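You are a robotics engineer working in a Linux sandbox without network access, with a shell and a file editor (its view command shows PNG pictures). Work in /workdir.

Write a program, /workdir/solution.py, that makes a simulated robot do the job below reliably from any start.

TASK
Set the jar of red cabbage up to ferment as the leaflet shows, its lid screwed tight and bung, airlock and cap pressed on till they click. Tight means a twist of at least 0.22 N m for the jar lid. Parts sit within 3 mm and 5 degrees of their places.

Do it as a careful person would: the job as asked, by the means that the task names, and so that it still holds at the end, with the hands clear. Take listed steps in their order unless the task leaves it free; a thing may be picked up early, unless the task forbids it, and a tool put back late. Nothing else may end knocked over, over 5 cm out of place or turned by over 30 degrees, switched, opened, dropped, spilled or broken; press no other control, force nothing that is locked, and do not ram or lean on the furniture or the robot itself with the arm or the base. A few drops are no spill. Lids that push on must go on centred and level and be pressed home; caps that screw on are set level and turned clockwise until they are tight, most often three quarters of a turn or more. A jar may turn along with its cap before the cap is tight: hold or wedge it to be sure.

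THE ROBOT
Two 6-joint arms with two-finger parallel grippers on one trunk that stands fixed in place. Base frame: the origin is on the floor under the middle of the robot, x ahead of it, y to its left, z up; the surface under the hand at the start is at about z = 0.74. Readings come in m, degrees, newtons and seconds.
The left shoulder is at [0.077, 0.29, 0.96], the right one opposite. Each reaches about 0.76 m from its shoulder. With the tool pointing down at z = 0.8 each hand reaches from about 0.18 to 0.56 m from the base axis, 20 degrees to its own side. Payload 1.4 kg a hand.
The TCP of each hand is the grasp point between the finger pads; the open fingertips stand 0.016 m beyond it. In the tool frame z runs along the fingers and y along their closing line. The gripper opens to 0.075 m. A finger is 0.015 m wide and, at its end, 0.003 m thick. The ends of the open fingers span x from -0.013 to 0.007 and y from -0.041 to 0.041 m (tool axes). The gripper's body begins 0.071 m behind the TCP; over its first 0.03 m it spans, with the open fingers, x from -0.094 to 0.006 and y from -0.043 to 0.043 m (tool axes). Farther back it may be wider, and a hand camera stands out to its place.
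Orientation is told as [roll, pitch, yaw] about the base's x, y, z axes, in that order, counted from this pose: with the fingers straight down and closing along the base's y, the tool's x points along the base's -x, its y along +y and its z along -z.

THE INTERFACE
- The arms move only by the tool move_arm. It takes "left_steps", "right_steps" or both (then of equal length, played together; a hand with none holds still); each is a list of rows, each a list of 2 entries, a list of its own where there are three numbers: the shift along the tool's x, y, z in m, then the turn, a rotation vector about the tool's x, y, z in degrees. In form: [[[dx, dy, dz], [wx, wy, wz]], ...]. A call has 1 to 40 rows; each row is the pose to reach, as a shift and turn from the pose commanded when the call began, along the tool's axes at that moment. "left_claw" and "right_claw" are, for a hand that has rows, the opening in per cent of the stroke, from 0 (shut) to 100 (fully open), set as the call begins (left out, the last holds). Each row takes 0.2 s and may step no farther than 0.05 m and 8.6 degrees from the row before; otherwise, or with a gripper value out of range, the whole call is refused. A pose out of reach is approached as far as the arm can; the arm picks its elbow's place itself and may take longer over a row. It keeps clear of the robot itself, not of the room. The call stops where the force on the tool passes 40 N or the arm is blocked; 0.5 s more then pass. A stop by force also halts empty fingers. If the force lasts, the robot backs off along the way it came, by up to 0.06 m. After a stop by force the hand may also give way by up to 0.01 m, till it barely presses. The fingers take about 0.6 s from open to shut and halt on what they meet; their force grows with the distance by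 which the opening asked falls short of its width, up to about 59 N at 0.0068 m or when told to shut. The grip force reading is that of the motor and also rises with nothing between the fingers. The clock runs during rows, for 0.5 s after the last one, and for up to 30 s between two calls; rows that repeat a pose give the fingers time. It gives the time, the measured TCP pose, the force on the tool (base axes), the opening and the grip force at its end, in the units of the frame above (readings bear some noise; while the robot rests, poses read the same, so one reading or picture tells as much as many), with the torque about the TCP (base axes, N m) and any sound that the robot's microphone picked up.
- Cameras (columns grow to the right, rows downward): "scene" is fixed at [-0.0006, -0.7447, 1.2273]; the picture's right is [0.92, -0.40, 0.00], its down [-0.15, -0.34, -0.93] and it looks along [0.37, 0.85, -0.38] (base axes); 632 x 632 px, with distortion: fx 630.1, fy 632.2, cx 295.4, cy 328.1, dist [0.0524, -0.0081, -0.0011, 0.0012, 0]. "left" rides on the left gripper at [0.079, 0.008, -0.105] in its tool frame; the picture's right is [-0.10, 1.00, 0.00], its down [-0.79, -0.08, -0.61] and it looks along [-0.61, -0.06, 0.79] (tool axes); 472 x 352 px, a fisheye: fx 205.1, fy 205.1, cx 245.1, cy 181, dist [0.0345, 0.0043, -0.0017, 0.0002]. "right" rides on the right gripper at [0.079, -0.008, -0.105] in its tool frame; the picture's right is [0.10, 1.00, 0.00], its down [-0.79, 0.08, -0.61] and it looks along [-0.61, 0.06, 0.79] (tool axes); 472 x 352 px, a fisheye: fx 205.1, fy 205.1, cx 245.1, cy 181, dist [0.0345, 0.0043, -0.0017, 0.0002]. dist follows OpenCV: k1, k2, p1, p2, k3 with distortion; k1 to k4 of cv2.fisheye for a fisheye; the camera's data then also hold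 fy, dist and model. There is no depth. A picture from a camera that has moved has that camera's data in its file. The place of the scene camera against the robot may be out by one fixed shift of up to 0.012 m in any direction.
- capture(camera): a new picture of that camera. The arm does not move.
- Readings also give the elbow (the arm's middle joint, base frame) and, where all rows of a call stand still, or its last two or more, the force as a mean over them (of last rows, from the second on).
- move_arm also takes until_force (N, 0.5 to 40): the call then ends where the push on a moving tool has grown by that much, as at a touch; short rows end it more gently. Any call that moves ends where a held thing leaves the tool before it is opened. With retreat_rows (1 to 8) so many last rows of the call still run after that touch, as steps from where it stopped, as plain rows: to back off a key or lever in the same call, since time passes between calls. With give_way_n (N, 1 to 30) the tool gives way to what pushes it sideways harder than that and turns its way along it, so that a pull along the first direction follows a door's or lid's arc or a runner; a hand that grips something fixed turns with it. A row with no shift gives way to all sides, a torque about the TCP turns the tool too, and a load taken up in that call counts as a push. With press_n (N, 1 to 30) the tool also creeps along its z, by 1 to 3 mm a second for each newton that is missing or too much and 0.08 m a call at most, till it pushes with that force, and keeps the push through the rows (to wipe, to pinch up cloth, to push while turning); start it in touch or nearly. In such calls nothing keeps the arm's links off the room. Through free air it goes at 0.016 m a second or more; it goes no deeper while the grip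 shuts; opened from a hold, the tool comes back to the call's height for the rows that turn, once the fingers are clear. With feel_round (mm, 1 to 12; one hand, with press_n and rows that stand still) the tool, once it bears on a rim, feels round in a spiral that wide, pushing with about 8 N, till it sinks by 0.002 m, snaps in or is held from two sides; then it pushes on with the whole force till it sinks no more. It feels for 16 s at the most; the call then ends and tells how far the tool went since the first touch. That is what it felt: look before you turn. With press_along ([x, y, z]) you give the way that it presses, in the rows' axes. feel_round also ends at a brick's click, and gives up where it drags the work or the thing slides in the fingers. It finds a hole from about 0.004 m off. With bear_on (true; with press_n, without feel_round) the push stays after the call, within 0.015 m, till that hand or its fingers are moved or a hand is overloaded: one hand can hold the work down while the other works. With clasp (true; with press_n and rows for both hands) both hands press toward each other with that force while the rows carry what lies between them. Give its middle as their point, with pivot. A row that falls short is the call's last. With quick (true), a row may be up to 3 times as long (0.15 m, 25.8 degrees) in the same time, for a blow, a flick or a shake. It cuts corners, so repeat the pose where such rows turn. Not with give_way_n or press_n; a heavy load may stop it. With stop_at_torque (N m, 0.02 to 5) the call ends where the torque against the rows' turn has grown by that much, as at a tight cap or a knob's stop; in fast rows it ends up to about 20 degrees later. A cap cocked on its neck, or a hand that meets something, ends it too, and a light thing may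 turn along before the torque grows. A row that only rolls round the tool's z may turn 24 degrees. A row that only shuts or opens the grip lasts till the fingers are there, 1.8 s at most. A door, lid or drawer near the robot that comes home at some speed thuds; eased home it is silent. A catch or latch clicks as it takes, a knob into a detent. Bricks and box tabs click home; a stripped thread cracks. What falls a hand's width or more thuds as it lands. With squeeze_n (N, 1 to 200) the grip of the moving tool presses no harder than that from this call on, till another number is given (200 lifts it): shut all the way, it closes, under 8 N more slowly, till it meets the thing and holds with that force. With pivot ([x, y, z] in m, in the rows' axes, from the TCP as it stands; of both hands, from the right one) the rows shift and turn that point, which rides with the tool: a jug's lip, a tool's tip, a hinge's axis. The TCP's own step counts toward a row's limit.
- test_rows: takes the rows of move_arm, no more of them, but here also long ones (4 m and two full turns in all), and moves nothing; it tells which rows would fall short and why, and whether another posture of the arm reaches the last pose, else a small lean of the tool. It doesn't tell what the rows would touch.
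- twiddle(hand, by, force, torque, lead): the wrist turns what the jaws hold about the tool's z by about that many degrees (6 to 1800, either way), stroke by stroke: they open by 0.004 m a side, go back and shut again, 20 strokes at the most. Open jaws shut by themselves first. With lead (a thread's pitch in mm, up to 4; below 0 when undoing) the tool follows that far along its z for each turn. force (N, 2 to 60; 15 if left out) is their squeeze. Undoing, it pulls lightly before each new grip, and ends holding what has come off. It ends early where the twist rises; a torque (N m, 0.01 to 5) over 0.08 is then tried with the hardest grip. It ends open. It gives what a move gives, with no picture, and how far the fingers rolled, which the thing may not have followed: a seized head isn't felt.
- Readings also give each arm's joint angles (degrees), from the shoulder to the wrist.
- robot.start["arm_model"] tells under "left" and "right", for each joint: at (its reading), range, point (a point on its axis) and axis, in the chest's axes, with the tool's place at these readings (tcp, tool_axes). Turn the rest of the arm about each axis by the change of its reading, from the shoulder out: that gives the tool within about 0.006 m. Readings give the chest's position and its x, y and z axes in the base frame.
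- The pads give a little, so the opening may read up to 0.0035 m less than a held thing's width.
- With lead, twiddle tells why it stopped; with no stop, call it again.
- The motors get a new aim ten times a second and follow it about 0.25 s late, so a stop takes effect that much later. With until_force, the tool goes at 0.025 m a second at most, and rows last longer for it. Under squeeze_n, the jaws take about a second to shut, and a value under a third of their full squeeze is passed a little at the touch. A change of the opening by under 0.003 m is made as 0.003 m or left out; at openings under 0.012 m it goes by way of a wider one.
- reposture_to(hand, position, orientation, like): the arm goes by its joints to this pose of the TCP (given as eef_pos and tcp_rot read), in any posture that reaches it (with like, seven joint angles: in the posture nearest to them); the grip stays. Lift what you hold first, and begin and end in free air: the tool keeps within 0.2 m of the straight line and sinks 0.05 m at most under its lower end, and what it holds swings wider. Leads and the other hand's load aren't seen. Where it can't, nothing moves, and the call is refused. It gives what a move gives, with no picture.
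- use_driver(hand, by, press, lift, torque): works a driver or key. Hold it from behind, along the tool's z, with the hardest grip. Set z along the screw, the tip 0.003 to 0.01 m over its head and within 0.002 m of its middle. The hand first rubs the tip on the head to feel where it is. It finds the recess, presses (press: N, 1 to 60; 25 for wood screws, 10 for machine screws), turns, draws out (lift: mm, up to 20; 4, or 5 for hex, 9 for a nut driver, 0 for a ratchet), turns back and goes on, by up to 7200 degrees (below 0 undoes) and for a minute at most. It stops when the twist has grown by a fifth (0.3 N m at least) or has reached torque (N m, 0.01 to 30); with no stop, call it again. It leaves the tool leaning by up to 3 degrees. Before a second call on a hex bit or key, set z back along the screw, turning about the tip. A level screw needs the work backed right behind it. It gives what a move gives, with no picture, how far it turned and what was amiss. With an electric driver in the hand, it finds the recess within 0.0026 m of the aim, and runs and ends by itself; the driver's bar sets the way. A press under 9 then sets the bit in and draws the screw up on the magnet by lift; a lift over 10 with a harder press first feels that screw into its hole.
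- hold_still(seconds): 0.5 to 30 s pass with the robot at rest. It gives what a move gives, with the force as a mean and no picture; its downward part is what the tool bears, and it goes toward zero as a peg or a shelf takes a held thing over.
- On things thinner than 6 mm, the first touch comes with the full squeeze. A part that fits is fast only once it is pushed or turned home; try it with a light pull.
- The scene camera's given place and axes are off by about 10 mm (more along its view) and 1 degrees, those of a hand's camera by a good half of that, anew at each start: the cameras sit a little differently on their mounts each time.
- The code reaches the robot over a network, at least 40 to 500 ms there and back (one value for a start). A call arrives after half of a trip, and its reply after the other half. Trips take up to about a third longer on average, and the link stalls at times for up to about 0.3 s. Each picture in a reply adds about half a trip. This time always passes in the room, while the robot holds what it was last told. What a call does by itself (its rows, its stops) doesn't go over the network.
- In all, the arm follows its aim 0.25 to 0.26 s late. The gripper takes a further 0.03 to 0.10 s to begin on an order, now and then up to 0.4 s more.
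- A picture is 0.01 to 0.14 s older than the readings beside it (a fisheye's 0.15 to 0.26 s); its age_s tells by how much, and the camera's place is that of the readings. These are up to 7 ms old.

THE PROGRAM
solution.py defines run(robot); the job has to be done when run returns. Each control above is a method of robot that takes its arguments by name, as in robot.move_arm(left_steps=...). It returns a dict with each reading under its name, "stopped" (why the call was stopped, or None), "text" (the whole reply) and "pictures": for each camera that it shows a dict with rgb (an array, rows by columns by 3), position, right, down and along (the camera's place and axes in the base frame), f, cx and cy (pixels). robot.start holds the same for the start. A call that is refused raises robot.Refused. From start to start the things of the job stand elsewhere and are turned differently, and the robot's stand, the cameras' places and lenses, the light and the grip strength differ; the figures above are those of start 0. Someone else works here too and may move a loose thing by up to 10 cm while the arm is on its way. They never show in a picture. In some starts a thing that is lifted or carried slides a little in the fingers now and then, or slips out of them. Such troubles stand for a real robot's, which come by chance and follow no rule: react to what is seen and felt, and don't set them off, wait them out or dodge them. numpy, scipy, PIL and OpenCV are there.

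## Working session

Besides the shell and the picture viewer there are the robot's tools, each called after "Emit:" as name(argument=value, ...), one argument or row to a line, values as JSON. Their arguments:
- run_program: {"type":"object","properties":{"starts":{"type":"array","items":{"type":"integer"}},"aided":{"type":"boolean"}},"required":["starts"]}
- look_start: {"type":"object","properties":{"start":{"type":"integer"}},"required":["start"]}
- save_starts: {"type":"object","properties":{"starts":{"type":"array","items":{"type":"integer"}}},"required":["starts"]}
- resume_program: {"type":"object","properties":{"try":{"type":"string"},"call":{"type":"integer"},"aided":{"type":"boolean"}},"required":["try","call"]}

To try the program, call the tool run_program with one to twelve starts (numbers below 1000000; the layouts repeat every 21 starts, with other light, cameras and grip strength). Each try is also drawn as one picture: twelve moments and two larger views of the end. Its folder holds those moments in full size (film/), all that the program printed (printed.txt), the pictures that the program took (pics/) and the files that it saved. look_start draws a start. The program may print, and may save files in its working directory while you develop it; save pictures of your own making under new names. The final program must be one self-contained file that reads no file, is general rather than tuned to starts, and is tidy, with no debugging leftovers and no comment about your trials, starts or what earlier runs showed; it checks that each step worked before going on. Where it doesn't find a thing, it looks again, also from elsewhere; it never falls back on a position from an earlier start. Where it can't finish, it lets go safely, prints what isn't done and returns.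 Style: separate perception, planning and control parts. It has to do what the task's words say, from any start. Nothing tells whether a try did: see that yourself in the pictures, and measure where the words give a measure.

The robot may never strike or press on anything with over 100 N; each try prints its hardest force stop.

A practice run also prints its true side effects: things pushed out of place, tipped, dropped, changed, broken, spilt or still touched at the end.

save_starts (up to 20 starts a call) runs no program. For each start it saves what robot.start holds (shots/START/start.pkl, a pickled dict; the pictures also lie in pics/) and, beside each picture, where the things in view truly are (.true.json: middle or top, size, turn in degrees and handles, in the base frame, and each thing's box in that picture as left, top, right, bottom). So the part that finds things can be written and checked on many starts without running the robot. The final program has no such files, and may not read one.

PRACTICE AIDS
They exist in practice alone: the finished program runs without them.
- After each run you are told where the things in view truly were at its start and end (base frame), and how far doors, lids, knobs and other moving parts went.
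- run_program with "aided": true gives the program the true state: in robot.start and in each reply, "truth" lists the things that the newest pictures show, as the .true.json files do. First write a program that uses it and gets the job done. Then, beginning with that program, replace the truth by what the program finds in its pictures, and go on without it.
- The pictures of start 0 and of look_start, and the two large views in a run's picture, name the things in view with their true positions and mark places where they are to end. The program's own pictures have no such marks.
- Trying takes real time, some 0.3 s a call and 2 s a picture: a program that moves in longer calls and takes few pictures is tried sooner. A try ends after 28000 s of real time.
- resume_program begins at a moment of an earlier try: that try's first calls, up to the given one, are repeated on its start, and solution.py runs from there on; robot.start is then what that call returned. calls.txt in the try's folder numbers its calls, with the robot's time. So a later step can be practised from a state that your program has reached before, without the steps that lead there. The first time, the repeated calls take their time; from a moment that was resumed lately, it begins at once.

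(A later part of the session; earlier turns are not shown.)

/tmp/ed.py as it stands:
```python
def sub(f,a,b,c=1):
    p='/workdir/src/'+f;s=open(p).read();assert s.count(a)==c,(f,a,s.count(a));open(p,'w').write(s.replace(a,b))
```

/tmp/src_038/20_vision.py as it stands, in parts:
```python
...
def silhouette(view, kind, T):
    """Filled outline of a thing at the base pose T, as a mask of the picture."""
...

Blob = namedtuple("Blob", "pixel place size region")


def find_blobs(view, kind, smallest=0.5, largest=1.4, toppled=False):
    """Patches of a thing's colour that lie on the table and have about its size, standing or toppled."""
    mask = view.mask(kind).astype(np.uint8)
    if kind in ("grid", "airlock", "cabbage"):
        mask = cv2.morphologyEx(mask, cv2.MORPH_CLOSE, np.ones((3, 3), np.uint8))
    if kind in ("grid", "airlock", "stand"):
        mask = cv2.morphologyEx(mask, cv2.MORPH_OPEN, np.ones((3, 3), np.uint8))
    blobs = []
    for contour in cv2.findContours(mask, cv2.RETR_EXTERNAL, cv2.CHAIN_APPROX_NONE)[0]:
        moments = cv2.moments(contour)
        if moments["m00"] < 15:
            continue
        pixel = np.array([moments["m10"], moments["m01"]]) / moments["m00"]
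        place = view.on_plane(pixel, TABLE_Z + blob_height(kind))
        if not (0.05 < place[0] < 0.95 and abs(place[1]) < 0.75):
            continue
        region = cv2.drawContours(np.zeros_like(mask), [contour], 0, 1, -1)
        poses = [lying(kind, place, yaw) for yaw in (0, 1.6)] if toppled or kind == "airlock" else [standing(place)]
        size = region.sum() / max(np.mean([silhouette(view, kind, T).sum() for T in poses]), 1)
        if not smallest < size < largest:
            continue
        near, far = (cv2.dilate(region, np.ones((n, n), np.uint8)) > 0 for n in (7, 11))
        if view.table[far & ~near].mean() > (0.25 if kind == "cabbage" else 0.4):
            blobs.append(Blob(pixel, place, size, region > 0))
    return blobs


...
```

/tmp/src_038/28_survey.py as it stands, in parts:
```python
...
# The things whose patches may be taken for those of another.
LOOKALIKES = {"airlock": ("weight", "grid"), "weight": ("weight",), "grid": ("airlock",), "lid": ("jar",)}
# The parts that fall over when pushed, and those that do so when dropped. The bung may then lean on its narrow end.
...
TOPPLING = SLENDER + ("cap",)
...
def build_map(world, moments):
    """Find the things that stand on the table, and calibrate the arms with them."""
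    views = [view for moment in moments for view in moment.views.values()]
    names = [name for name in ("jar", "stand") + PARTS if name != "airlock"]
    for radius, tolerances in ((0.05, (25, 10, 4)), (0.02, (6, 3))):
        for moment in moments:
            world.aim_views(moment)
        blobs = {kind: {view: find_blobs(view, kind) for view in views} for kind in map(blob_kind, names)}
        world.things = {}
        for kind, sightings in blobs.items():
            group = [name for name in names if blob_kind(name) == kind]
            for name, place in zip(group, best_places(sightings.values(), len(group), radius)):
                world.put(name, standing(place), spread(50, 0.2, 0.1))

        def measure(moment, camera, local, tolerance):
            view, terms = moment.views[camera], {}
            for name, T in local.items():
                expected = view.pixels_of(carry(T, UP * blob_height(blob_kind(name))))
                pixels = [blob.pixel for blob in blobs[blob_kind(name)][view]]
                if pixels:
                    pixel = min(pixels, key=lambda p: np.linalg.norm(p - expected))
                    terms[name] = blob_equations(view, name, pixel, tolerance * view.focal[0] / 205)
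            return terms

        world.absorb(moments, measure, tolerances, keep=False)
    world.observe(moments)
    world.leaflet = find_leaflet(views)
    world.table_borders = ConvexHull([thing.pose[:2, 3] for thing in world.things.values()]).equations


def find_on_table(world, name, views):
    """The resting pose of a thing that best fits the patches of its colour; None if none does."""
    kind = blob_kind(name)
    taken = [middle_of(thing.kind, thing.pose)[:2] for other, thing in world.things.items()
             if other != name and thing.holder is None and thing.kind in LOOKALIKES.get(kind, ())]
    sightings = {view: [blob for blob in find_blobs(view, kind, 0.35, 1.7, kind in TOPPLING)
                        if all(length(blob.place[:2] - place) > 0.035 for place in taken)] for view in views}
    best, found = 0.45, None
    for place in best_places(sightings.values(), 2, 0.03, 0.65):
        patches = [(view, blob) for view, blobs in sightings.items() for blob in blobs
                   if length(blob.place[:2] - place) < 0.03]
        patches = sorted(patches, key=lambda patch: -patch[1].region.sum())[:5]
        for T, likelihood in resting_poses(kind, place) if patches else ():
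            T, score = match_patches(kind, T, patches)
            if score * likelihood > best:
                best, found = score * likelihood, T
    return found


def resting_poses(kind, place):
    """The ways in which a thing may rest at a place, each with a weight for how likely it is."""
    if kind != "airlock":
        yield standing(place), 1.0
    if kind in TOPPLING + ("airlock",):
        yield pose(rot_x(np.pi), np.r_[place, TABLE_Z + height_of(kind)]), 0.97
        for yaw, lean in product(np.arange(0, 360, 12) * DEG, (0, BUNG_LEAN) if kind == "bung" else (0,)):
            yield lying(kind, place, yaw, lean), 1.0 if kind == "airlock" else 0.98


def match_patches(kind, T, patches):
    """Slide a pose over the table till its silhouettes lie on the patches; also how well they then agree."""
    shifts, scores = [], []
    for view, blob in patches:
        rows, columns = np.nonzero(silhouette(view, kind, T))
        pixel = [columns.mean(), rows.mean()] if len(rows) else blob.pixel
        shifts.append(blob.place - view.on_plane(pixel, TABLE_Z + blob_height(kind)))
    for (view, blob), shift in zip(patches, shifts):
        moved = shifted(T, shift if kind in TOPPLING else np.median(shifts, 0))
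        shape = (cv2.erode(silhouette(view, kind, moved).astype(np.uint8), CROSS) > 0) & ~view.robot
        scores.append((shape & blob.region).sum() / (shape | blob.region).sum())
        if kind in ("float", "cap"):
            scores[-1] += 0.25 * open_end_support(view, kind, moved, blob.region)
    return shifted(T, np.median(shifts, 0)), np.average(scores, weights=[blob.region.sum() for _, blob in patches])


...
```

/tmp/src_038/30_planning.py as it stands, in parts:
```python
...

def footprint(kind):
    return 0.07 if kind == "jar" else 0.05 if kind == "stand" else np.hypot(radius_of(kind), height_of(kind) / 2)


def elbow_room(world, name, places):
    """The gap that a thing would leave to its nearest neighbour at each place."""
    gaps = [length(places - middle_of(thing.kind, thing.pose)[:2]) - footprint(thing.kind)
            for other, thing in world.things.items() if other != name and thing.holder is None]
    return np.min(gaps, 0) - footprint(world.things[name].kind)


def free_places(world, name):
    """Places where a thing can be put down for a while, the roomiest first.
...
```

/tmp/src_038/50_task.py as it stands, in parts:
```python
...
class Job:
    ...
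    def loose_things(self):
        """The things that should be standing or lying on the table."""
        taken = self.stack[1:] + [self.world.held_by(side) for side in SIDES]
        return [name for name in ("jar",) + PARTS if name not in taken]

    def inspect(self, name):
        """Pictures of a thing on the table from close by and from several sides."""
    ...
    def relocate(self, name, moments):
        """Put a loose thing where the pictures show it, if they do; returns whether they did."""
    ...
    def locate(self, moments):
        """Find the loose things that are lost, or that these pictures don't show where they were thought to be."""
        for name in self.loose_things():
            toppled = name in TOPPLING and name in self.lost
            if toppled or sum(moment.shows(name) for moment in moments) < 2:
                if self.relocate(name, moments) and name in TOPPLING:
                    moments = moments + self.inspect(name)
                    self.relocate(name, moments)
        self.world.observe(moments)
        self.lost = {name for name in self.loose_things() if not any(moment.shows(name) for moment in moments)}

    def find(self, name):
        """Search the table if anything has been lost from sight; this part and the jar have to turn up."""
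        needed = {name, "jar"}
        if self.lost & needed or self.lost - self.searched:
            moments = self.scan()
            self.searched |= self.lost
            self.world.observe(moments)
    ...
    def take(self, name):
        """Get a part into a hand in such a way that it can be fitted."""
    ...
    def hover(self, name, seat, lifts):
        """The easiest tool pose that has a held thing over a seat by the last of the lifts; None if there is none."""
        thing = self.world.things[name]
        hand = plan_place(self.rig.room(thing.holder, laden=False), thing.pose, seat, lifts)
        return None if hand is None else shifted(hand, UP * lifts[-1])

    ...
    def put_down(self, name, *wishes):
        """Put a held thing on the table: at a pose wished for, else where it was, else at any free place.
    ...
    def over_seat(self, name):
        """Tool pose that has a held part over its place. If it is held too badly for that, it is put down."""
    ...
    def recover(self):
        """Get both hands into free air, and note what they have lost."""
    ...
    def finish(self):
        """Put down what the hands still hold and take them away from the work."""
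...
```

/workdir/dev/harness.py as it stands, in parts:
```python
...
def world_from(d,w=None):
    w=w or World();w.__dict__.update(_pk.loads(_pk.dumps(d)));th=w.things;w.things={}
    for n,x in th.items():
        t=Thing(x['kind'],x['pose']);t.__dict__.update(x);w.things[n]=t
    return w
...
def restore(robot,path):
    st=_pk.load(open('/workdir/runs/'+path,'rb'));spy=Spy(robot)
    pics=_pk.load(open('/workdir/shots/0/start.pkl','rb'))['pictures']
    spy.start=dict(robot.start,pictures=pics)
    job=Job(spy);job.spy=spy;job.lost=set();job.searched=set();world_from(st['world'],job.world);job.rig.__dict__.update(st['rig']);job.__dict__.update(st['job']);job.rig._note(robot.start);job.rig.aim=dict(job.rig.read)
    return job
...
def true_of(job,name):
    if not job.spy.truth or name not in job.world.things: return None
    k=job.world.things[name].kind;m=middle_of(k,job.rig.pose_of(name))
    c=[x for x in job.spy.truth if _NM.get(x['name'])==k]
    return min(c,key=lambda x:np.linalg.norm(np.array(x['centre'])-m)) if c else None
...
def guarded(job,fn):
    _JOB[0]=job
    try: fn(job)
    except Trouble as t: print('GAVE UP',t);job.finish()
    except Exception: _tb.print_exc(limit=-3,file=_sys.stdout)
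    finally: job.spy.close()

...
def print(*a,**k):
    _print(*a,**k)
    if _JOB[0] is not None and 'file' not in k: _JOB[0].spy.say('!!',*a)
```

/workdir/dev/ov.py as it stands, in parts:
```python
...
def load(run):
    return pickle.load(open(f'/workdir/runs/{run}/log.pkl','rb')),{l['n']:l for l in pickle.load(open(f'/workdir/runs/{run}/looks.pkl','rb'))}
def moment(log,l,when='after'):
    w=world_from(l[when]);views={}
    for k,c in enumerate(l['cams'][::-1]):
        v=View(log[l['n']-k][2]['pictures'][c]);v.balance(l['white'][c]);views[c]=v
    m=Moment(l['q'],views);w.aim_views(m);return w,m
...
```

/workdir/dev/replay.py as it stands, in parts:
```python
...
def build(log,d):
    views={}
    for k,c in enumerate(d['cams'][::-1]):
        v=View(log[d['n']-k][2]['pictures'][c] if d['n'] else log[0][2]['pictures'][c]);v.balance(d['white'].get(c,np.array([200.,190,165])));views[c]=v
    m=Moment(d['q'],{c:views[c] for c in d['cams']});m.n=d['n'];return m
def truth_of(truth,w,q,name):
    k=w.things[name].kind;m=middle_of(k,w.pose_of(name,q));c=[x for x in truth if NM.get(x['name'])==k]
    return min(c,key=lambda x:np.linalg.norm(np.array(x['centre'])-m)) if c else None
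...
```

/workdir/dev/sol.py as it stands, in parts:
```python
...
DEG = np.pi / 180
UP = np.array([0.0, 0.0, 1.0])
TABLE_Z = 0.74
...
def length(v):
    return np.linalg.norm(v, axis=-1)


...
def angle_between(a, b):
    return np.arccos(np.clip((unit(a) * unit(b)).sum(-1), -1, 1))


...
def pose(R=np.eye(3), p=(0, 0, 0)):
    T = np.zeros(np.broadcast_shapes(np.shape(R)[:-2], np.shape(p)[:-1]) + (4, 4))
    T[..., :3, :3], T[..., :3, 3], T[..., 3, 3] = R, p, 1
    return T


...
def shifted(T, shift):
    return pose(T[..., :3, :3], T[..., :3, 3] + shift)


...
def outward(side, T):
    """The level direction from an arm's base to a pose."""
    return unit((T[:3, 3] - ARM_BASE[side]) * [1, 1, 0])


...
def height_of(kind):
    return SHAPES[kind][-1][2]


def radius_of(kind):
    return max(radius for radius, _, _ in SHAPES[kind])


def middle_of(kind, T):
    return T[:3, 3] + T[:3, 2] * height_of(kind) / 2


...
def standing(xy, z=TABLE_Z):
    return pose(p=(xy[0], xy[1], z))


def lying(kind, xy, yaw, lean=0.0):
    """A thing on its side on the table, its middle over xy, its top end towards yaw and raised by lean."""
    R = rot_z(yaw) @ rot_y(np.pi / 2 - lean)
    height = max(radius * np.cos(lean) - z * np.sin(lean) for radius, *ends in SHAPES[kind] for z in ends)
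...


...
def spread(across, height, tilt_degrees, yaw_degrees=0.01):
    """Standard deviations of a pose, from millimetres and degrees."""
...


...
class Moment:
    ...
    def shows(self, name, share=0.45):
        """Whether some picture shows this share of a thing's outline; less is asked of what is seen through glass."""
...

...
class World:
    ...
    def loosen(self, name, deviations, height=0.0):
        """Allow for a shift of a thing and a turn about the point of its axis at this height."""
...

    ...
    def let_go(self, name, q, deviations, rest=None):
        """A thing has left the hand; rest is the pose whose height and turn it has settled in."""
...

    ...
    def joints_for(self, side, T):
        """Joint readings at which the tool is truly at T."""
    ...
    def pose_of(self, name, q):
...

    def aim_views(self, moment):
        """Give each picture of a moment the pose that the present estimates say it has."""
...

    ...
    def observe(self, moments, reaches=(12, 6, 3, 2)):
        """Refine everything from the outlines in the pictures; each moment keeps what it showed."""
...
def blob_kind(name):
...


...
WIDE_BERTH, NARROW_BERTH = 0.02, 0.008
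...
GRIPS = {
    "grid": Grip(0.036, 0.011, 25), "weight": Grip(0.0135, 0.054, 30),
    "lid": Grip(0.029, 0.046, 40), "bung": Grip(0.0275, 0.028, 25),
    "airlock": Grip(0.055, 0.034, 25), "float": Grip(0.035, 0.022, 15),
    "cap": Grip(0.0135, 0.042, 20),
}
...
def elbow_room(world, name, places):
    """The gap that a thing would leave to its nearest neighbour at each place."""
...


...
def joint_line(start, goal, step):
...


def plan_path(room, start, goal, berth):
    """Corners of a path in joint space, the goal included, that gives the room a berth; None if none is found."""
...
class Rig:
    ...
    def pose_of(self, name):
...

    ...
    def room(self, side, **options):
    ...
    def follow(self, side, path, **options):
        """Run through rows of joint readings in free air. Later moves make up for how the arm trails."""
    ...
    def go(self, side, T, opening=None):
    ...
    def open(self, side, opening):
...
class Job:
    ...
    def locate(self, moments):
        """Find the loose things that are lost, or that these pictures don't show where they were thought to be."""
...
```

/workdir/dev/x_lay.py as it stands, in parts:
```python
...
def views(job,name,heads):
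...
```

```bash
cd /workdir && cat dev/res.py dev/x_cap.py dev/ov.py | cut -c1-220; grep -h "checkpoint survey" runs/036_*/trace.txt | tr '\n' ' '
```

```text
def steps(job):
    for name in PARTS[PARTS.index(FROM):]:
        job.spy.say('=====',name)
        job.complete(name);job.spy.say('=====',compare(job,name));checkpoint(job,name.replace(' ',''))
    job.finish()
def run(robot): guarded(restore(robot,STATE),steps)
STATE='036_start84/state_float.pkl'
def steps(job):
    job.lost.add('cap');job.rig.opening['left']=0.016
    job.complete('cap');job.spy.say('=====',compare(job,'cap'));job.finish()
def run(robot): guarded(restore(robot,STATE),steps)
import sys,pickle
sys.path.insert(0,'/workdir/dev')
from sol import *
np.set_printoptions(precision=2,suppress=True,linewidth=190)
def world_from(d):
    w=World();w.__dict__.update(pickle.loads(pickle.dumps(d)));th=w.things;w.things={}
    for n,x in th.items():
        t=Thing(x['kind'],x['pose']);t.__dict__.update(x);w.things[n]=t
    return w
def load(run):
    return pickle.load(open(f'/workdir/runs/{run}/log.pkl','rb')),{l['n']:l for l in pickle.load(open(f'/workdir/runs/{run}/looks.pkl','rb'))}
def moment(log,l,when='after'):
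    w=world_from(l[when]);views={}
    for k,c in enumerate(l['cams'][::-1]):
        v=View(log[l['n']-k][2]['pictures'][c]);v.balance(l['white'][c]);views[c]=v
    m=Moment(l['q'],views);w.aim_views(m);return w,m
def canvas(v,sc): return cv2.resize(v.rgb[...,::-1],None,fx=sc,fy=sc,interpolation=cv2.INTER_CUBIC)
def dots(im,px,sc,col):
    for p in px:
        p=((p+0.5)*sc-0.5)
        if 0<=p[0]<im.shape[1]-1 and 0<=p[1]<im.shape[0]-1: im[int(round(p[1])),int(round(p[0]))]=col
if __name__=='__main__':
    run,sc,crop,cols=sys.argv[1],int(sys.argv[2]),list(map(int,sys.argv[3].split(','))),int(sys.argv[4]);log,looks=load(run);ims=[]
    for n in sys.argv[5:]:
        w,m=moment(log,looks[int(n)])
        for c,v in m.views.items():
            im=canvas(v,sc)
            for name,t in w.things.items():
                T=inverse(v.pose)@w.pose_of(name,m.q)
                for k in w.things[name].looks:
                    dots(im,outline(v,SHAPES[k],T)[1],sc,(0,255,255))
                if name=='jar':
                    for r,z in((0.043,.15),(0.048,.15)): dots(im,v.pixels_of(carry(T,rim_points(r,z,90)[0])),sc,(0,0,255))
            im=im[crop[1]*sc:crop[3]*sc,crop[0]*sc:crop[2]*sc].copy();cv2.putText(im,f'{n} {c}',(4,14),0,0.5,(0,255,255),1);ims.append(im)
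    while len(ims)%cols: ims.append(ims[0]*0)
    cv2.imwrite('/workdir/pics/m.png',np.vstack([np.hstack(ims[i:i+cols]) for i in range(0,len(ims),cols)]))
== checkpoint survey 31 == checkpoint survey 31 == checkpoint survey 31 == checkpoint survey 31 == checkpoint survey 31 == checkpoint survey 31 == checkpoint survey 31 == checkpoint survey 31 == checkpoint survey 31 == checkpoint survey 31 == checkpoint survey 31 == checkpoint survey 31 
```

```bash
cd /workdir && python3 - <<'E'
import sys;sys.path.insert(0,'/tmp')
from ed import sub
sub('20_vision.py','''Blob = namedtuple("Blob", "pixel place size region")


def find_blobs(view, kind, smallest=0.5, largest=1.4, toppled=False):
    """Patches of a thing's colour that lie on the table and have about its size, standing or toppled."""
    mask = view.mask(kind).astype(np.uint8)
''','''Blob = namedtuple("Blob", "pixel place size region unclear")


def find_blobs(view, kind, smallest=0.5, largest=1.4, toppled=False, others=()):
    """Patches of a thing's colour that lie on the table and have about its size, standing or toppled.

    What the others cover, each given as a kind and a pose, is left out.
    """
    covered = sum((silhouette(view, *other) for other in others), np.zeros(view.light.shape))
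    covered = cv2.dilate(covered, np.ones((5, 5), np.uint8)) > 0
    mask = (view.mask(kind) & ~covered).astype(np.uint8)
''')
sub('20_vision.py',"blobs.append(Blob(pixel, place, size, region > 0))","blobs.append(Blob(pixel, place, size, region > 0, covered | view.robot))")
sub('28_survey.py','''    taken = [middle_of(thing.kind, thing.pose)[:2] for other, thing in world.things.items()
             if other != name and thing.holder is None and thing.kind in LOOKALIKES.get(kind, ())]
    sightings = {view: [blob for blob in find_blobs(view, kind, 0.35, 1.7, kind in TOPPLING)
                        if all(length(blob.place[:2] - place) > 0.035 for place in taken)] for view in views}
''','''    others = [(thing.kind, thing.pose) for other, thing in world.things.items()
              if other != name and thing.holder is None and thing.kind in LOOKALIKES.get(kind, ())]
    sightings = {view: find_blobs(view, kind, 0.35, 1.7, kind in TOPPLING, others) for view in views}
''')
sub('28_survey.py',"rows, columns = np.nonzero(silhouette(view, kind, T))","rows, columns = np.nonzero(silhouette(view, kind, T) & ~blob.unclear)")
sub('28_survey.py',"CROSS) > 0) & ~view.robot","CROSS) > 0) & ~blob.unclear")
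sub('50_task.py','''        """Find the loose things that are lost, or that these pictures don't show where they were thought to be."""
        for name in self.loose_things():
            toppled = name in TOPPLING and name in self.lost
            if toppled or sum(moment.shows(name) for moment in moments) < 2:
                if self.relocate(name, moments) and name in TOPPLING:
                    moments = moments + self.inspect(name)
                    self.relocate(name, moments)
        self.world.observe(moments)
''','''        """Find the loose things that are lost, or that these pictures don't show where they were thought to be.

        A part that may have fallen is looked at closely; if it touches another thing, it may be propped up on that.
        """
        world = self.world
        for name in self.loose_things():
            fallen = name in self.lost and name != "jar"
            if fallen or sum(moment.shows(name) for moment in moments) < 2:
                if self.relocate(name, moments) and (fallen or name in TOPPLING):
                    moments = moments + self.inspect(name)
                    self.relocate(name, moments)
                    thing = world.things[name]
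                    if elbow_room(world, name, middle_of(thing.kind, thing.pose)[:2]) < 0:
                        world.loosen(name, spread(0, 10, 12), height_of(thing.kind) / 2)
        world.observe(moments)
''')
E
python3 dev/build.py && cat dev/t_sv.py | head -40
cat > dev/x_drop.py <<'E'
def tell(job,name,tag):
    x=true_of(job,name);T=job.rig.pose_of(name)
    s='%s %s est%s tilt%.0f'%(tag,name,middle_of(job.world.things[name].kind,T)*1000,angle_between(T[:3,2],UP)/DEG)
    if x: s+=' true%s tilt%s'%(np.array(x['centre'])*1000,x['tilt'])
    print(s)
def get(job,name):
    job.searched,job.handicaps=set(),Counter()
    for _ in range(4):
        try:
            job.find(name);tell(job,name,'  found');job.take(name);return True
        except Trouble as t: print('  trouble',t);job.recover()
    print('FAILED',name);return False
def steps(job):
    w,rig=job.world,job.rig;rng=np.random.default_rng(SEED)
    for name,target,dist,gap in DROPS:
        t=w.things[name];home=t.pose.copy()
        if not get(job,name): continue
        side=t.holder
        try:
            if target:
                o=w.things[target];top=middle_of(o.kind,o.pose)[2]*2-TABLE_Z
                for _ in range(20):
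                    a=rng.uniform(0,6.28);xy=middle_of(o.kind,o.pose)[:2]+dist*np.array([np.cos(a),np.sin(a)])
                    R=t.resting[:3,:3];spot=pose(R,np.r_[xy-R[:2,2]*height_of(t.kind)/2,top+gap+t.resting[2,3]-TABLE_Z])
                    if (hand:=job.hover(name,spot,(0.,0.))) is not None: break
                else: print('no spot',name);job.put_down(name);continue
                rig.go(side,hand)
            else:
                hand=job.over_seat(name);goal=w.joints_for(side,shifted(hand,0.04*UP-0.07*outward(side,hand)))
                way=[rig.q[side]]
                for c in plan_path(rig.room(side),rig.q[side],goal,WIDE_BERTH): way+=list(joint_line(way[-1],c,2*DEG))
                rig.follow(side,way[1:int(dist*len(way))+2])
            print('drop',name,target,rig.pose_of(name)[:3,3]*1000)
            w.let_go(name,rig.q,spread(1,1,1),standing((0,0)));job.lost.add(name);rig.open(side,GRIPS[t.kind].width+.012);job.recover()
            if get(job,name):
                tell(job,name,'  held');job.put_down(name,home)
        except Trouble as e: print('  TROUBLE',e);job.recover()
    job.finish()
def run(robot): guarded(restore(robot,STATE),steps)
E
echo "SEED=1;STATE='036_start84/state_survey.pkl';DROPS=[('weight 1','weight 2',.033,.02),('lid','cap',.04,.02),('grid','weight 2',.045,.02),('weight 1','lid',.06,.0),('bung','weight 2',.012,.005),('airlock','weight 2',.035,.01),('weight 1','weight 2',.012,.01)]" > /tmp/p.py; python3 dev/build.py dev /tmp/p.py dev/x_drop.py
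```

```text
import sys,time,glob;sys.path.insert(0,'/workdir/dev')
from ov import *
from t_survey import report
import sol
class R:
    def __init__(s,st): s.start=st
def survey(d):
    log=pickle.load(open(d+'/log.pkl','rb'));job=Job(R(log[0][2]));rig=job.rig;ms=[]
    end=int([l for l in open(d+'/trace.txt') if 'checkpoint survey' in l][0].split()[-1])
    for n,kw,r in log[1:end+1]:
        if n=='capture': ms.append(rig.moment_of({kw['camera']:r['pictures'][kw['camera']]}))
        else: rig._note(r)
    job.scan=lambda:ms;job.inspect=lambda n:print('inspect',n) or []
    job.survey();return job,log
if __name__=='__main__':
    for d in sorted(sum([glob.glob(f'/workdir/runs/{p}*') for p in sys.argv[1:]],[])):
        try: job,log=survey(d)
        except IndexError: continue
        print(d[-10:],job.lost,[n for n,t in job.world.things.items() if not is_upright(t.pose)],end='');report(job.world,log[0][2]['truth'])
```

Emit:
resume_program(
  try="036_start84",
  call=31,
  aided=true,
)

```text
start 84: the program ran to its end; ended at 1261 s after 602 calls; force stops 0; side effects: none; picture: runs/039_start84/film.png
truly, at the start (base frame, m): pickling jar middle [0.513, 0.074, 0.815], turned 56.0 degrees; pressing grid middle [0.319, 0.179, 0.763], turned -15.0 degrees; pickle weight middle [0.341, 0.293, 0.748], turned 13.0 degrees; pickle weight middle [0.535, 0.238, 0.748], turned 48.0 degrees; airlock float middle [0.246, 0.07, 0.758], turned -41.0 degrees; jar lid middle [0.524, 0.382, 0.756], turned 165.0 degrees; rubber bung middle [0.426, -0.287, 0.755], turned -81.0 degrees; airlock middle [0.37, 0.044, 0.757], turned -75.0 degrees; airlock cap middle [0.349, -0.17, 0.748], turned -6.0 degrees; airlock stand middle [0.475, -0.08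, 0.752], turned -90.0 degrees
truly, at the end (base frame, m): pickling jar middle [0.513, 0.074, 0.815], turned 56.0 degrees; pressing grid middle [0.321, 0.179, 0.763], turned -60.0 degrees; pickle weight middle [0.527, 0.257, 0.764], turned 150.0 degrees; pickle weight middle [0.535, 0.239, 0.748], turned 48.0 degrees; airlock float middle [0.246, 0.07, 0.758], turned -41.0 degrees; jar lid middle [0.393, -0.203, 0.765], turned 101.0 degrees; rubber bung middle [0.426, -0.286, 0.755], turned -49.0 degrees; airlock middle [0.371, 0.04, 0.757], turned -165.0 degrees; airlock cap middle [0.351, -0.183, 0.748], turned 1.0 degrees
  found weight 1 est[335.6 293.6 748.1] tilt0 true[341. 293. 748.] tilt0
drop weight 1 weight 2 [496.3 234.1 776. ]
  found weight 1 est[493.3 233.8 758. ] tilt24 true[497. 238. 758.] tilt26
  held weight 1 est[489.8 232.5 793.1] tilt24 true[494. 237. 793.] tilt25
  found lid est[521.8 377.8 756.4] tilt0 true[524. 382. 756.] tilt0
drop lid cap [ 380.5 -189.1  776.3]
  found lid est[ 381.9 -192.6  765.2] tilt9 true[ 389. -187.  765.] tilt9
  held lid est[ 379.8 -193.4  802.9] tilt9 true[ 386. -188.  802.] tilt9
  found grid est[313.7 176.7 763.4] tilt0 true[319. 179. 763.] tilt0
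drop grid weight 2 [561.9 270.6 772.4]
  found grid est[566.9 276.  771.5] tilt15 true[572. 279. 772.] tilt15
  held grid est[564.9 276.1 815. ] tilt15 true[570. 280. 814.] tilt14
  found weight 1 est[335.4 294.  748.2] tilt0 true[342. 296. 748.] tilt0
drop weight 1 lid [ 362.  -136.6  788.6]
  found weight 1 est[ 361.3 -147.   757.7] tilt15 true[ 368. -138.  764.] tilt48
  trouble the weight 1 isn't where it was
  found weight 1 est[ 360.5 -146.   760. ] tilt29 true[ 368. -138.  764.] tilt48
  held weight 1 est[ 363.3 -148.3  793.2] tilt28 true[ 368. -139.  799.] tilt47
  found bung est[ 416.9 -293.9  754.9] tilt0 true[ 426. -287.  755.] tilt0
no spot bung
  found airlock est[363.7  39.5 757.2] tilt90 true[370.  44. 757.] tilt90
drop airlock weight 2 [486.6 267.3 781.1]
  found airlock est[479.7 216.2 757.8] tilt90 true[485. 219. 757.] tilt90
  held airlock est[480.4 217.1 806.9] tilt90 true[485. 220. 805.] tilt90
  found weight 1 est[ 359.2 -144.3  760.6] tilt30 true[ 367. -138.  762.] tilt41
drop weight 1 weight 2 [528.2 243.8 779.3]
  found weight 1 est[529.4 244.8 749.1] tilt0 true[535. 239. 748.] tilt0
  trouble the weight 1 isn't where it was
  found weight 1 est[367.5  30.3 750.3] tilt50 true[535. 239. 748.] tilt0
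  trouble the weight 1 is out of reach
  found weight 1 est[367.5  30.3 750.3] tilt50 true[535. 239. 748.] tilt0
  trouble the weight 1 is out of reach
  found weight 1 est[367.5  30.3 750.3] tilt50 true[535. 239. 748.] tilt0
  trouble the weight 1 is out of reach
FAILED weight 1
```

```bash
cd /workdir && python3 - <<'E'
import sys,re;sys.path.insert(0,'/tmp')
from ed import sub
blk='''def footprint(kind):
    return 0.07 if kind == "jar" else 0.05 if kind == "stand" else np.hypot(radius_of(kind), height_of(kind) / 2)


def elbow_room(world, name, places):
    """The gap that a thing would leave to its nearest neighbour at each place."""
    gaps = [length(places - middle_of(thing.kind, thing.pose)[:2]) - footprint(thing.kind)
            for other, thing in world.things.items() if other != name and thing.holder is None]
    return np.min(gaps, 0) - footprint(world.things[name].kind)


'''
sub('30_planning.py',blk,'')
sub('28_survey.py','def find_on_table(',blk.replace('world.things[name].kind','blob_kind(name)')+'def find_on_table(')
sub('28_survey.py','"weight": ("weight",),','"weight": ("weight", "airlock"),\n             ')
sub('28_survey.py','resting_poses(kind, place) if patches else ():','resting_poses(kind, place, elbow_room(world, name, place) < 0) if patches else ():')
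sub('28_survey.py','''def resting_poses(kind, place):
    """The ways in which a thing may rest at a place, each with a weight for how likely it is."""
''','''def resting_poses(kind, place, crowded):
    """The ways in which a thing may rest at a place, each with a weight for how likely it is.

    In a crowded place, a flat part may lie on its neighbour or lean on it.
    """
''')
sub('28_survey.py','''            yield lying(kind, place, yaw, lean), 1.0 if kind == "airlock" else 0.98
''','''            yield lying(kind, place, yaw, lean), 1.0 if kind == "airlock" else 0.98
    elif crowded and kind != "cabbage":
        yield standing(place, TABLE_Z + height_of("weight")), 0.95
        for yaw, lean in product(np.arange(0, 360, 30) * DEG, (45 * DEG, 68 * DEG)):
            yield lying(kind, place, yaw, lean), 0.95
''')
E
python3 dev/build.py; grep -n "^!!\|^-- scan" runs/039_start84/trace.txt | wc -l
cat > dev/t_prop.py <<'E'
"""redo each locate() of a run offline"""
import sys,time;sys.path.insert(0,'/workdir/dev')
import replay as rp
from replay import *
np.set_printoptions(precision=0,suppress=True)
def cases(run):
    log,looks=load(run);ev=pickle.load(open(f'/workdir/runs/{run}/events.pkl','rb'));obs=[e for e in ev if e[0]=='observe' and len(e[2])>5]
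    for a,b in zip(obs,obs[1:]):
        if a[2][0]['n']!=b[2][0]['n']: continue
        k=max(n for n in looks if n<a[2][0]['n']);w=world_from(looks[k]['after'])
        for e in ev:
            if k<=e[1]<a[2][0]['n'] and e[0]=='let_go': w.let_go(*e[2][0])
        names=[e[2][0][0] for e in ev if a[1]<=e[1]<=b[1] and e[0]=='put']
        yield w,[rp.build(log,d) for d in a[2]],[rp.build(log,d) for d in b[2][len(a[2]):]],list(dict.fromkeys(names)),log
if __name__=='__main__':
  for w,far,close,names,log in cases(sys.argv[1]):
    if not names: continue
    job=Job.__new__(Job);job.world=w;job.stack=['jar'];job.lost=set(names[:1]);c=[close]
    def insp(n):
        for m in close: w.aim_views(m)
        return c.pop() if c else []
    job.inspect=insp;w.observe(far);job.locate(far)
    truth={tuple(x['centre']):x for m in far+close for x in log[m.n][2]['truth']}.values()
    off=np.array([x['centre'] for x in truth if x['name']=='pickling jar'][0])-w.things['jar'].pose[:3,3];off[2]=0
    print(far[0].n,job.lost)
    for n in names:
        x=truth_of(truth,w,None,n);T=w.things[n].pose
        print('   ',n,(middle_of(w.things[n].kind,T)+off)*1000,round(np.arccos(T[2,2])/DEG),'true',np.array(x['centre'])*1000,x['tilt'],flush=True)
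E
python3 dev/t_prop.py 039_start84
```

```text
46
15 set()
    weight 1 [499. 240. 758.] 24 true [497. 238. 758.] 26
83 set()
    lid [ 386. -188.  765.] 9 true [ 389. -187.  765.] 9
149 set()
    grid [573. 281. 772.] 15 true [572. 279. 772.] 15
215 set()
    weight 1 [ 366. -138.  764.] 49 true [ 368. -138.  764.] 48
258 set()
    weight 1 [ 366. -138.  763.] 50 true [ 368. -138.  764.] 48
    lid [ 387. -188.  765.] 10 true [ 393. -198.  765.] 9
408 {'cap'}
    airlock [486. 221. 758.] 90 true [485. 219. 757.] 90
463 {'cap'}
    lid [ 390. -203.  765.] 10 true [ 393. -203.  765.] 9
551 set()
    weight 1 [528. 252. 750.] 0 true [535. 239. 748.] 0
    cap [ 347. -171.  748.] 0 true [ 351. -183.  748.] 0
```

```bash
cd /workdir && cat > /tmp/t.py <<'E'
import sys;sys.path.insert(0,'/workdir/dev')
from t_prop import *
w,far,close,names,log=list(cases('039_start84'))[-1]
print([m.n for m in close],names)
print([(n,middle_of('weight',w.things[n].pose)*1000) for n in('weight 1','weight 2')]);w.observe(far);print([(n,middle_of('weight',w.things[n].pose)*1000) for n in('weight 1','weight 2')])
for m in close: w.aim_views(m)
mp=sol.match_patches;res=[]
def spy(k,T,p):
    r=mp(k,T,p);res.append((round(float(r[1]),2),middle_of(k,r[0])*1000,round(np.arccos(T[2,2])/DEG),len(p)));return r
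sol.match_patches=spy
for ms in(far,far+close):
    res.clear();vs=[v for m in ms for v in m.views.values()]
    print([[ (b.place*1000,round(float(b.size),2)) for b in find_blobs(v,'weight',.35,1.7,False,[('weight',w.things['weight 2'].pose)])] for v in vs])
    find_on_table(w,'weight 1',vs);print(sorted(res,key=lambda r:-r[0])[:4])
E
python3 /tmp/t.py | sed 's/array//g'
```

```text
[581, 583, 586, 589, 592, 594] ['weight 1', 'cap']
[('weight 1', ([522., 247., 749.])), ('weight 2', ([530., 235., 747.]))]
[('weight 1', ([522., 247., 750.])), ('weight 2', ([530., 235., 747.]))]
[[(([369.,  27., 748.]), 0.41)], [(([368.,  27., 748.]), 0.44)], [(([535., 274., 748.]), 0.37), (([368.,  26., 748.]), 0.5)], [], [], [], [], [(([534., 294., 748.]), 0.36), (([369.,  38., 748.]), 0.44)], [(([369.,  38., 748.]), 0.41)], [(([533., 296., 748.]), 0.43), (([367.,  39., 748.]), 0.53)], [], [], [], []]
[]
[[(([369.,  27., 748.]), 0.41)], [(([368.,  27., 748.]), 0.44)], [(([535., 274., 748.]), 0.37), (([368.,  26., 748.]), 0.5)], [], [], [], [], [(([534., 294., 748.]), 0.36), (([369.,  38., 748.]), 0.44)], [(([369.,  38., 748.]), 0.41)], [(([533., 296., 748.]), 0.43), (([367.,  39., 748.]), 0.53)], [], [], [], [], [], [(([617., 332., 748.]), 0.72)], [(([594., 390., 748.]), 0.92)], [], [(([589., 359., 748.]), 0.78), (([380.,  57., 748.]), 0.58)], []]
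[(0.66, ([583., 360., 748.]), 0, 2)]
```

```bash
cd /workdir && python3 - <<'E'
import sys,re;sys.path.insert(0,'/tmp')
from ed import sub
sub('28_survey.py','''        yield standing(place, TABLE_Z + height_of("weight")), 0.95
''','')
sub('28_survey.py','a flat part may lie on its neighbour or lean on it.','a flat part may lean on its neighbour.')
E
echo "SEED=1;STATE='036_start86/state_survey.pkl';DROPS=[('weight 1',None,.5,0),('lid',None,.4,0),('grid',None,.5,0),('weight 2',None,.3,0),('bung',None,.4,0),('airlock',None,.4,0),('float',None,.3,0),('cap',None,.5,0),('grid',None,.8,0),('lid',None,.7,0),('weight 1',None,.8,0)]" > /tmp/p.py; python3 dev/build.py dev /tmp/p.py dev/x_drop.py
```

```text
(no output)
```

Emit:
resume_program(
  try="036_start86",
  call=31,
  aided=true,
)

```text
start 86: the program ran to its end; ended at 1867 s after 782 calls; force stops 0; side effects: pj weight was dropped, not set down; pj lid was dropped, not set down; picture: runs/040_start86/film.png
truly, at the start (base frame, m): pickling jar middle [0.576, 0.021, 0.815], turned 118.0 degrees; pressing grid middle [0.401, 0.294, 0.763], turned 165.0 degrees; pickle weight middle [0.414, -0.046, 0.748], turned -150.0 degrees; pickle weight middle [0.529, 0.333, 0.748], turned 67.0 degrees; airlock float middle [0.422, -0.165, 0.758], turned 132.0 degrees; jar lid middle [0.421, 0.54, 0.756], turned -12.0 degrees; rubber bung middle [0.316, -0.176, 0.755], turned -66.0 degrees; airlock middle [0.512, 0.225, 0.757], turned 66.0 degrees; airlock cap middle [0.382, -0.287, 0.748], turned 167.0 degrees; airlock stand middle [0.525, -0.13, 0.752], turned -90.0 degrees
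truly, at the end (base frame, m): pickling jar middle [0.576, 0.021, 0.815], turned 118.0 degrees; pressing grid middle [0.383, 0.191, 0.758], turned -122.0 degrees; pickle weight middle [0.421, -0.039, 0.748], turned 106.0 degrees; pickle weight middle [0.53, 0.333, 0.748], turned 15.0 degrees; airlock float middle [0.547, -0.046, 0.751], turned 44.0 degrees; jar lid middle [0.418, 0.537, 0.756], turned -5.0 degrees; rubber bung middle [0.271, 0.187, 0.755], turned -13.0 degrees; airlock middle [0.309, 0.263, 0.757], turned 123.0 degrees; airlock cap middle [0.462, 0.053, 0.748], turned -179.0 degrees
und weight 2 est[476.9 304.  750.4] tilt5 true[480. 315. 750.] tilt5
  held weight 2 est[477.8 305.  785. ] tilt6 true[479. 315. 785.] tilt5
  found bung est[ 300.9 -184.6  755.5] tilt0 true[ 316. -176.  755.] tilt0
drop bung None [480.8 132.9 870.8]
  found bung est[264.8 181.6 755.5] tilt0 true[271. 187. 755.] tilt0
  held bung est[264.7 181.6 792.9] tilt1 true[270. 188. 792.] tilt0
  found airlock est[567.4 273.5 757.1] tilt90 true[569. 286. 757.] tilt90
drop airlock None [429.2 321.  840.6]
  found airlock est[304.8 253.6 757.3] tilt90 true[309. 260. 757.] tilt90
  held airlock est[302.6 253.4 809.8] tilt90 true[306. 259. 807.] tilt90
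  found float est[ 407.  -176.6  757.9] tilt0 true[ 422. -165.  758.] tilt0
drop float None [457.  -17.4 921.2]
  found float est[536.7 -60.4 750. ] tilt91 true[547. -46. 751.] tilt89
  trouble the float is out of reach
  found float est[536.7 -60.4 750. ] tilt91 true[547. -46. 751.] tilt89
  trouble the float is out of reach
  found float est[536.7 -60.4 750. ] tilt91 true[547. -46. 751.] tilt89
  trouble the float is out of reach
  found float est[536.7 -60.4 750. ] tilt91 true[547. -46. 751.] tilt89
  trouble the float is out of reach
FAILED float
  found cap est[ 364.3 -298.3  748.2] tilt0 true[ 382. -287.  748.] tilt0
drop cap None [ 457.7   40.7 1049.9]
  found cap est[454.7  41.1 747.7] tilt0 true[461.  52. 748.] tilt0
  held cap est[455.2  43.9 784.1] tilt1 true[461.  54. 784.] tilt0
  found grid est[420.6 285.2 763.8] tilt0 true[423. 294. 763.] tilt0
drop grid None [514.6  80.7 925.6]
  found grid est[351.6 180.  783.2] tilt46 true[383. 191. 758.] tilt131
  trouble the fingers missed the grid
  found grid est[349.6 180.2 783.2] tilt46 true[383. 191. 758.] tilt131
  trouble the fingers missed the grid
  found grid est[349.8 179.9 783.2] tilt46 true[383. 191. 758.] tilt131
  trouble the fingers missed the grid
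  found grid est[349.7 180.1 783.2] tilt46 true[383. 191. 758.] tilt131
  trouble the fingers missed the grid
FAILED grid
  found lid est[421.8 531.7 756.6] tilt0 true[417. 539. 756.] tilt0
drop lid None [553.4 186.9 895.6]
  found lid est[551.  185.  755.9] tilt0 true[553. 197. 756.] tilt0
  held lid est[551.  186.3 791. ] tilt1 true[552. 199. 792.] tilt0
  found weight 1 est[412.4 -49.6 747.8] tilt0 true[421. -39. 748.] tilt0
drop weight 1 None [310.1 169.8 943.9]
  found weight 1 est[309.3 170.8 748.3] tilt1 true[313. 178. 748.] tilt0
  held weight 1 est[307.8 171.4 784.6] tilt1 true[312. 179. 783.] tilt0
```

```bash
cd /workdir && head -16 runs/040_start86/printed.txt; cat dev/t_plan.py | head -30
```

```text
  found weight 1 est[411.9 -48.6 748. ] tilt0 true[414. -46. 748.] tilt0
drop weight 1 None [406.7 140.  901.2]
  found weight 1 est[406.9 141.  748.1] tilt0 true[413. 150. 748.] tilt0
  held weight 1 est[406.6 141.9 784.6] tilt0 true[413. 150. 784.] tilt0
  found lid est[422.6 532.5 756.5] tilt0 true[421. 540. 756.] tilt0
  trouble the lid isn't where it was
  found lid est[395.1 629.1 756.7] tilt0 true[393. 634. 756.] tilt0
drop lid None [549.  416.8 842.9]
  found lid est[548.  418.  756.1] tilt0 true[544. 430. 756.] tilt0
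  held lid est[545.6 419.  790.6] tilt1 true[541. 430. 791.] tilt1
  found grid est[400.2 285.4 763.6] tilt0 true[401. 294. 763.] tilt0
drop grid None [494.7 169.1 869.4]
  found grid est[468.2 126.4 763.3] tilt0 true[473. 138. 763.] tilt0
  held grid est[466.9 127.6 804.9] tilt1 true[472. 139. 804.] tilt0
  TROUBLE the left arm didn't get where it should
  found weight 2 est[529.2 321.1 747.5] tilt0 true[529. 333. 748.] tilt0
import sys,time,pickle
sys.path.insert(0,'/workdir/dev')
from sol import *
from lay import truth
from t_survey import NM
np.set_printoptions(precision=2,suppress=True,linewidth=190)
def true_world(st):
    w=World();k=0
    for t in truth(st):
        n=NM[t['name']]
        if n=='weight': k+=1;n='weight %d'%k
        if n=='leaflet':
            continue
        w.put(n,lying('airlock',np.array(t['centre']),t['yaw']*DEG) if n=='airlock' else standing(t['centre']),spread(1,1,1))
    w.free_table=(MAP_X>0.15)&(MAP_X<0.8)
    return w
H={'grid':.10,'weight 1':.103,'weight 2':.119,'lid':.14,'bung':.161,'airlock':.169,'float':.20,'cap':.236}
LF={'grid':(0,.02,.065),'weight 1':(.033,.06),'weight 2':(.017,.045),'lid':(0,.03),'bung':(0,.03),'airlock':(0,.04),'float':(0.02,.065),'cap':(0,.03)}
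if __name__=='__main__':
  for st in (list(map(int,sys.argv[1:])) or range(21)):
    w=true_world(st);t0=time.time();out=[]
    if 'jar' not in w.things: print(st,'no jar');continue
    for n in PARTS:
        if n not in w.things: out.append(n+' ?');continue
        f=FITS[n];seat=shifted(w.things['jar'].pose,UP*f.rest)
        p=plan_pick(w,n,shifted(w.things['jar'].pose,UP*f.lowest),np.linspace(0,f.entry+STANDOFF-f.lowest,3))
        if p is None:
            d=plan_tug(w,n);out.append(n[:3]+' DRAG '+str(d and (d.twist,d.side,round(angle_between(d.hand[:3,2],-UP)/DEG),round(np.arcsin(d.hand[2,1])/DEG))))
            if d:
                w.things[n].pose=nudged(d.hand,d.twist)@inverse(d.hand)@w.things[n].pose;p=plan_pick(w,n,shifted(w.things['jar'].pose,UP*f.lowest),np.linspace(0,f.entry+STANDOFF-f.lowest,3))
```

View /workdir/runs/040_start86/film.png

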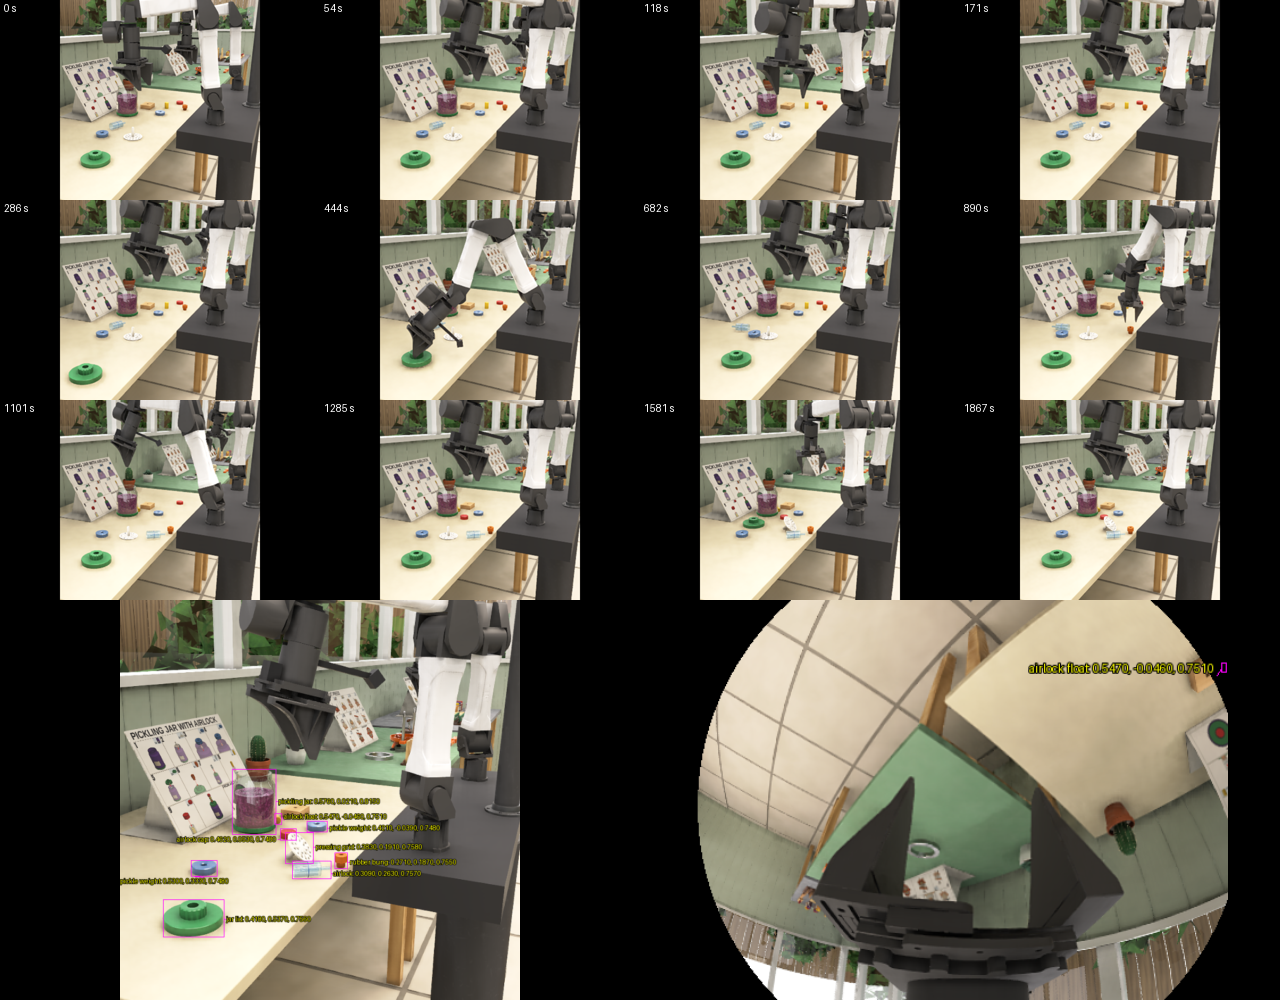

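```bash
cd /workdir && grep -B9 -A7 "TROUBLE the left" runs/040_start86/trace.txt | cut -c1-200
```

```text
-- put_down grid
#229 t592 move l n10 d[ 96.8 108.6 -94.2]  -> p[395.  293.  827.7] F[ 1.1 -0.1 -0.7] M[0.0, 0.05, 0.01] w11.0 g23  
#230 capture left
   seen l.cab:79/171 l.jar:76/79 l.grid:115/171 l.w1:70/72 l.w2:68/68 l.lid:88/91 l.float:19/20 l.airlock:42/61
   held grid true[-176.  271.   61.] tilt0 est[-169.5  278.    62.6] tilt0.4 err[6.5 7.  1.6] inhand [2.6 0.  8.4] sd [0.4 0.2 1.3]
#231 t594 move l n5 d[22.6  0.7 23.9]  -> p[418.6 288.3 814.6] F[-1.6 -0.3  8.8] M[-0.36, -0.08, -0.09] w11.2 g23  
#232 t596 move l n5 d[32.5  5.9 -2. ]  -> p[405.1 297.6 795.7] F[ 1.7 -1.   9.1] M[-0.09, 0.07, 0.0] w11.0 g21  
#233 t598 move l n2 d[0. 0. 0.] {'left_claw': 22.67} -> p[378.2 299.9 776.4] F[ 0.5 -0.3  3. ] M[-0.06, -0.03, -0.03] w17.0 g0  
#234 t600 move l n6 d[  0.    2.2 -36.8]  -> p[350.7 302.2 801.7] F[ 0.2  0.2 -1.2] M[-0.02, 0.04, -0.03] w17.0 g0  
!!   TROUBLE the left arm didn't get where it should
-- recover
#235 t602 move l n3 d[0. 0. 0.]  -> p[350.8 302.1 801.8] F[ 0.   0.2 -0.7] M[0.0, 0.0, -0.01] w17.0 g0  
#236 t604 move l n7 d[-26.4   2.8 -40.8]  -> p[350.1 303.6 849.9] F[ 0.3  0.1 -0.7] M[0.05, -0.04, 0.0] w17.0 g0  
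#237 t606 move r n3 d[0.5 0.7 0.1]  -> p[ 225.2 -494.2 1060.1] F[-0.4  0.7 -0.5] M[-0.01, 0.0, -0.01] w75.0 g0  
!!   found weight 2 est[529.2 321.1 747.5] tilt0 true[529. 333. 748.] tilt0
-- grasp weight 2 left
#238 t610 move l n16 d[-121.9   34.2  141.1] {'left_claw': 93.33} -> p[531.8 333.6 802.1] F[-1.9 -0.2  0.3] M[0.02, 0.0, -0.01] w70.0 g0  
```

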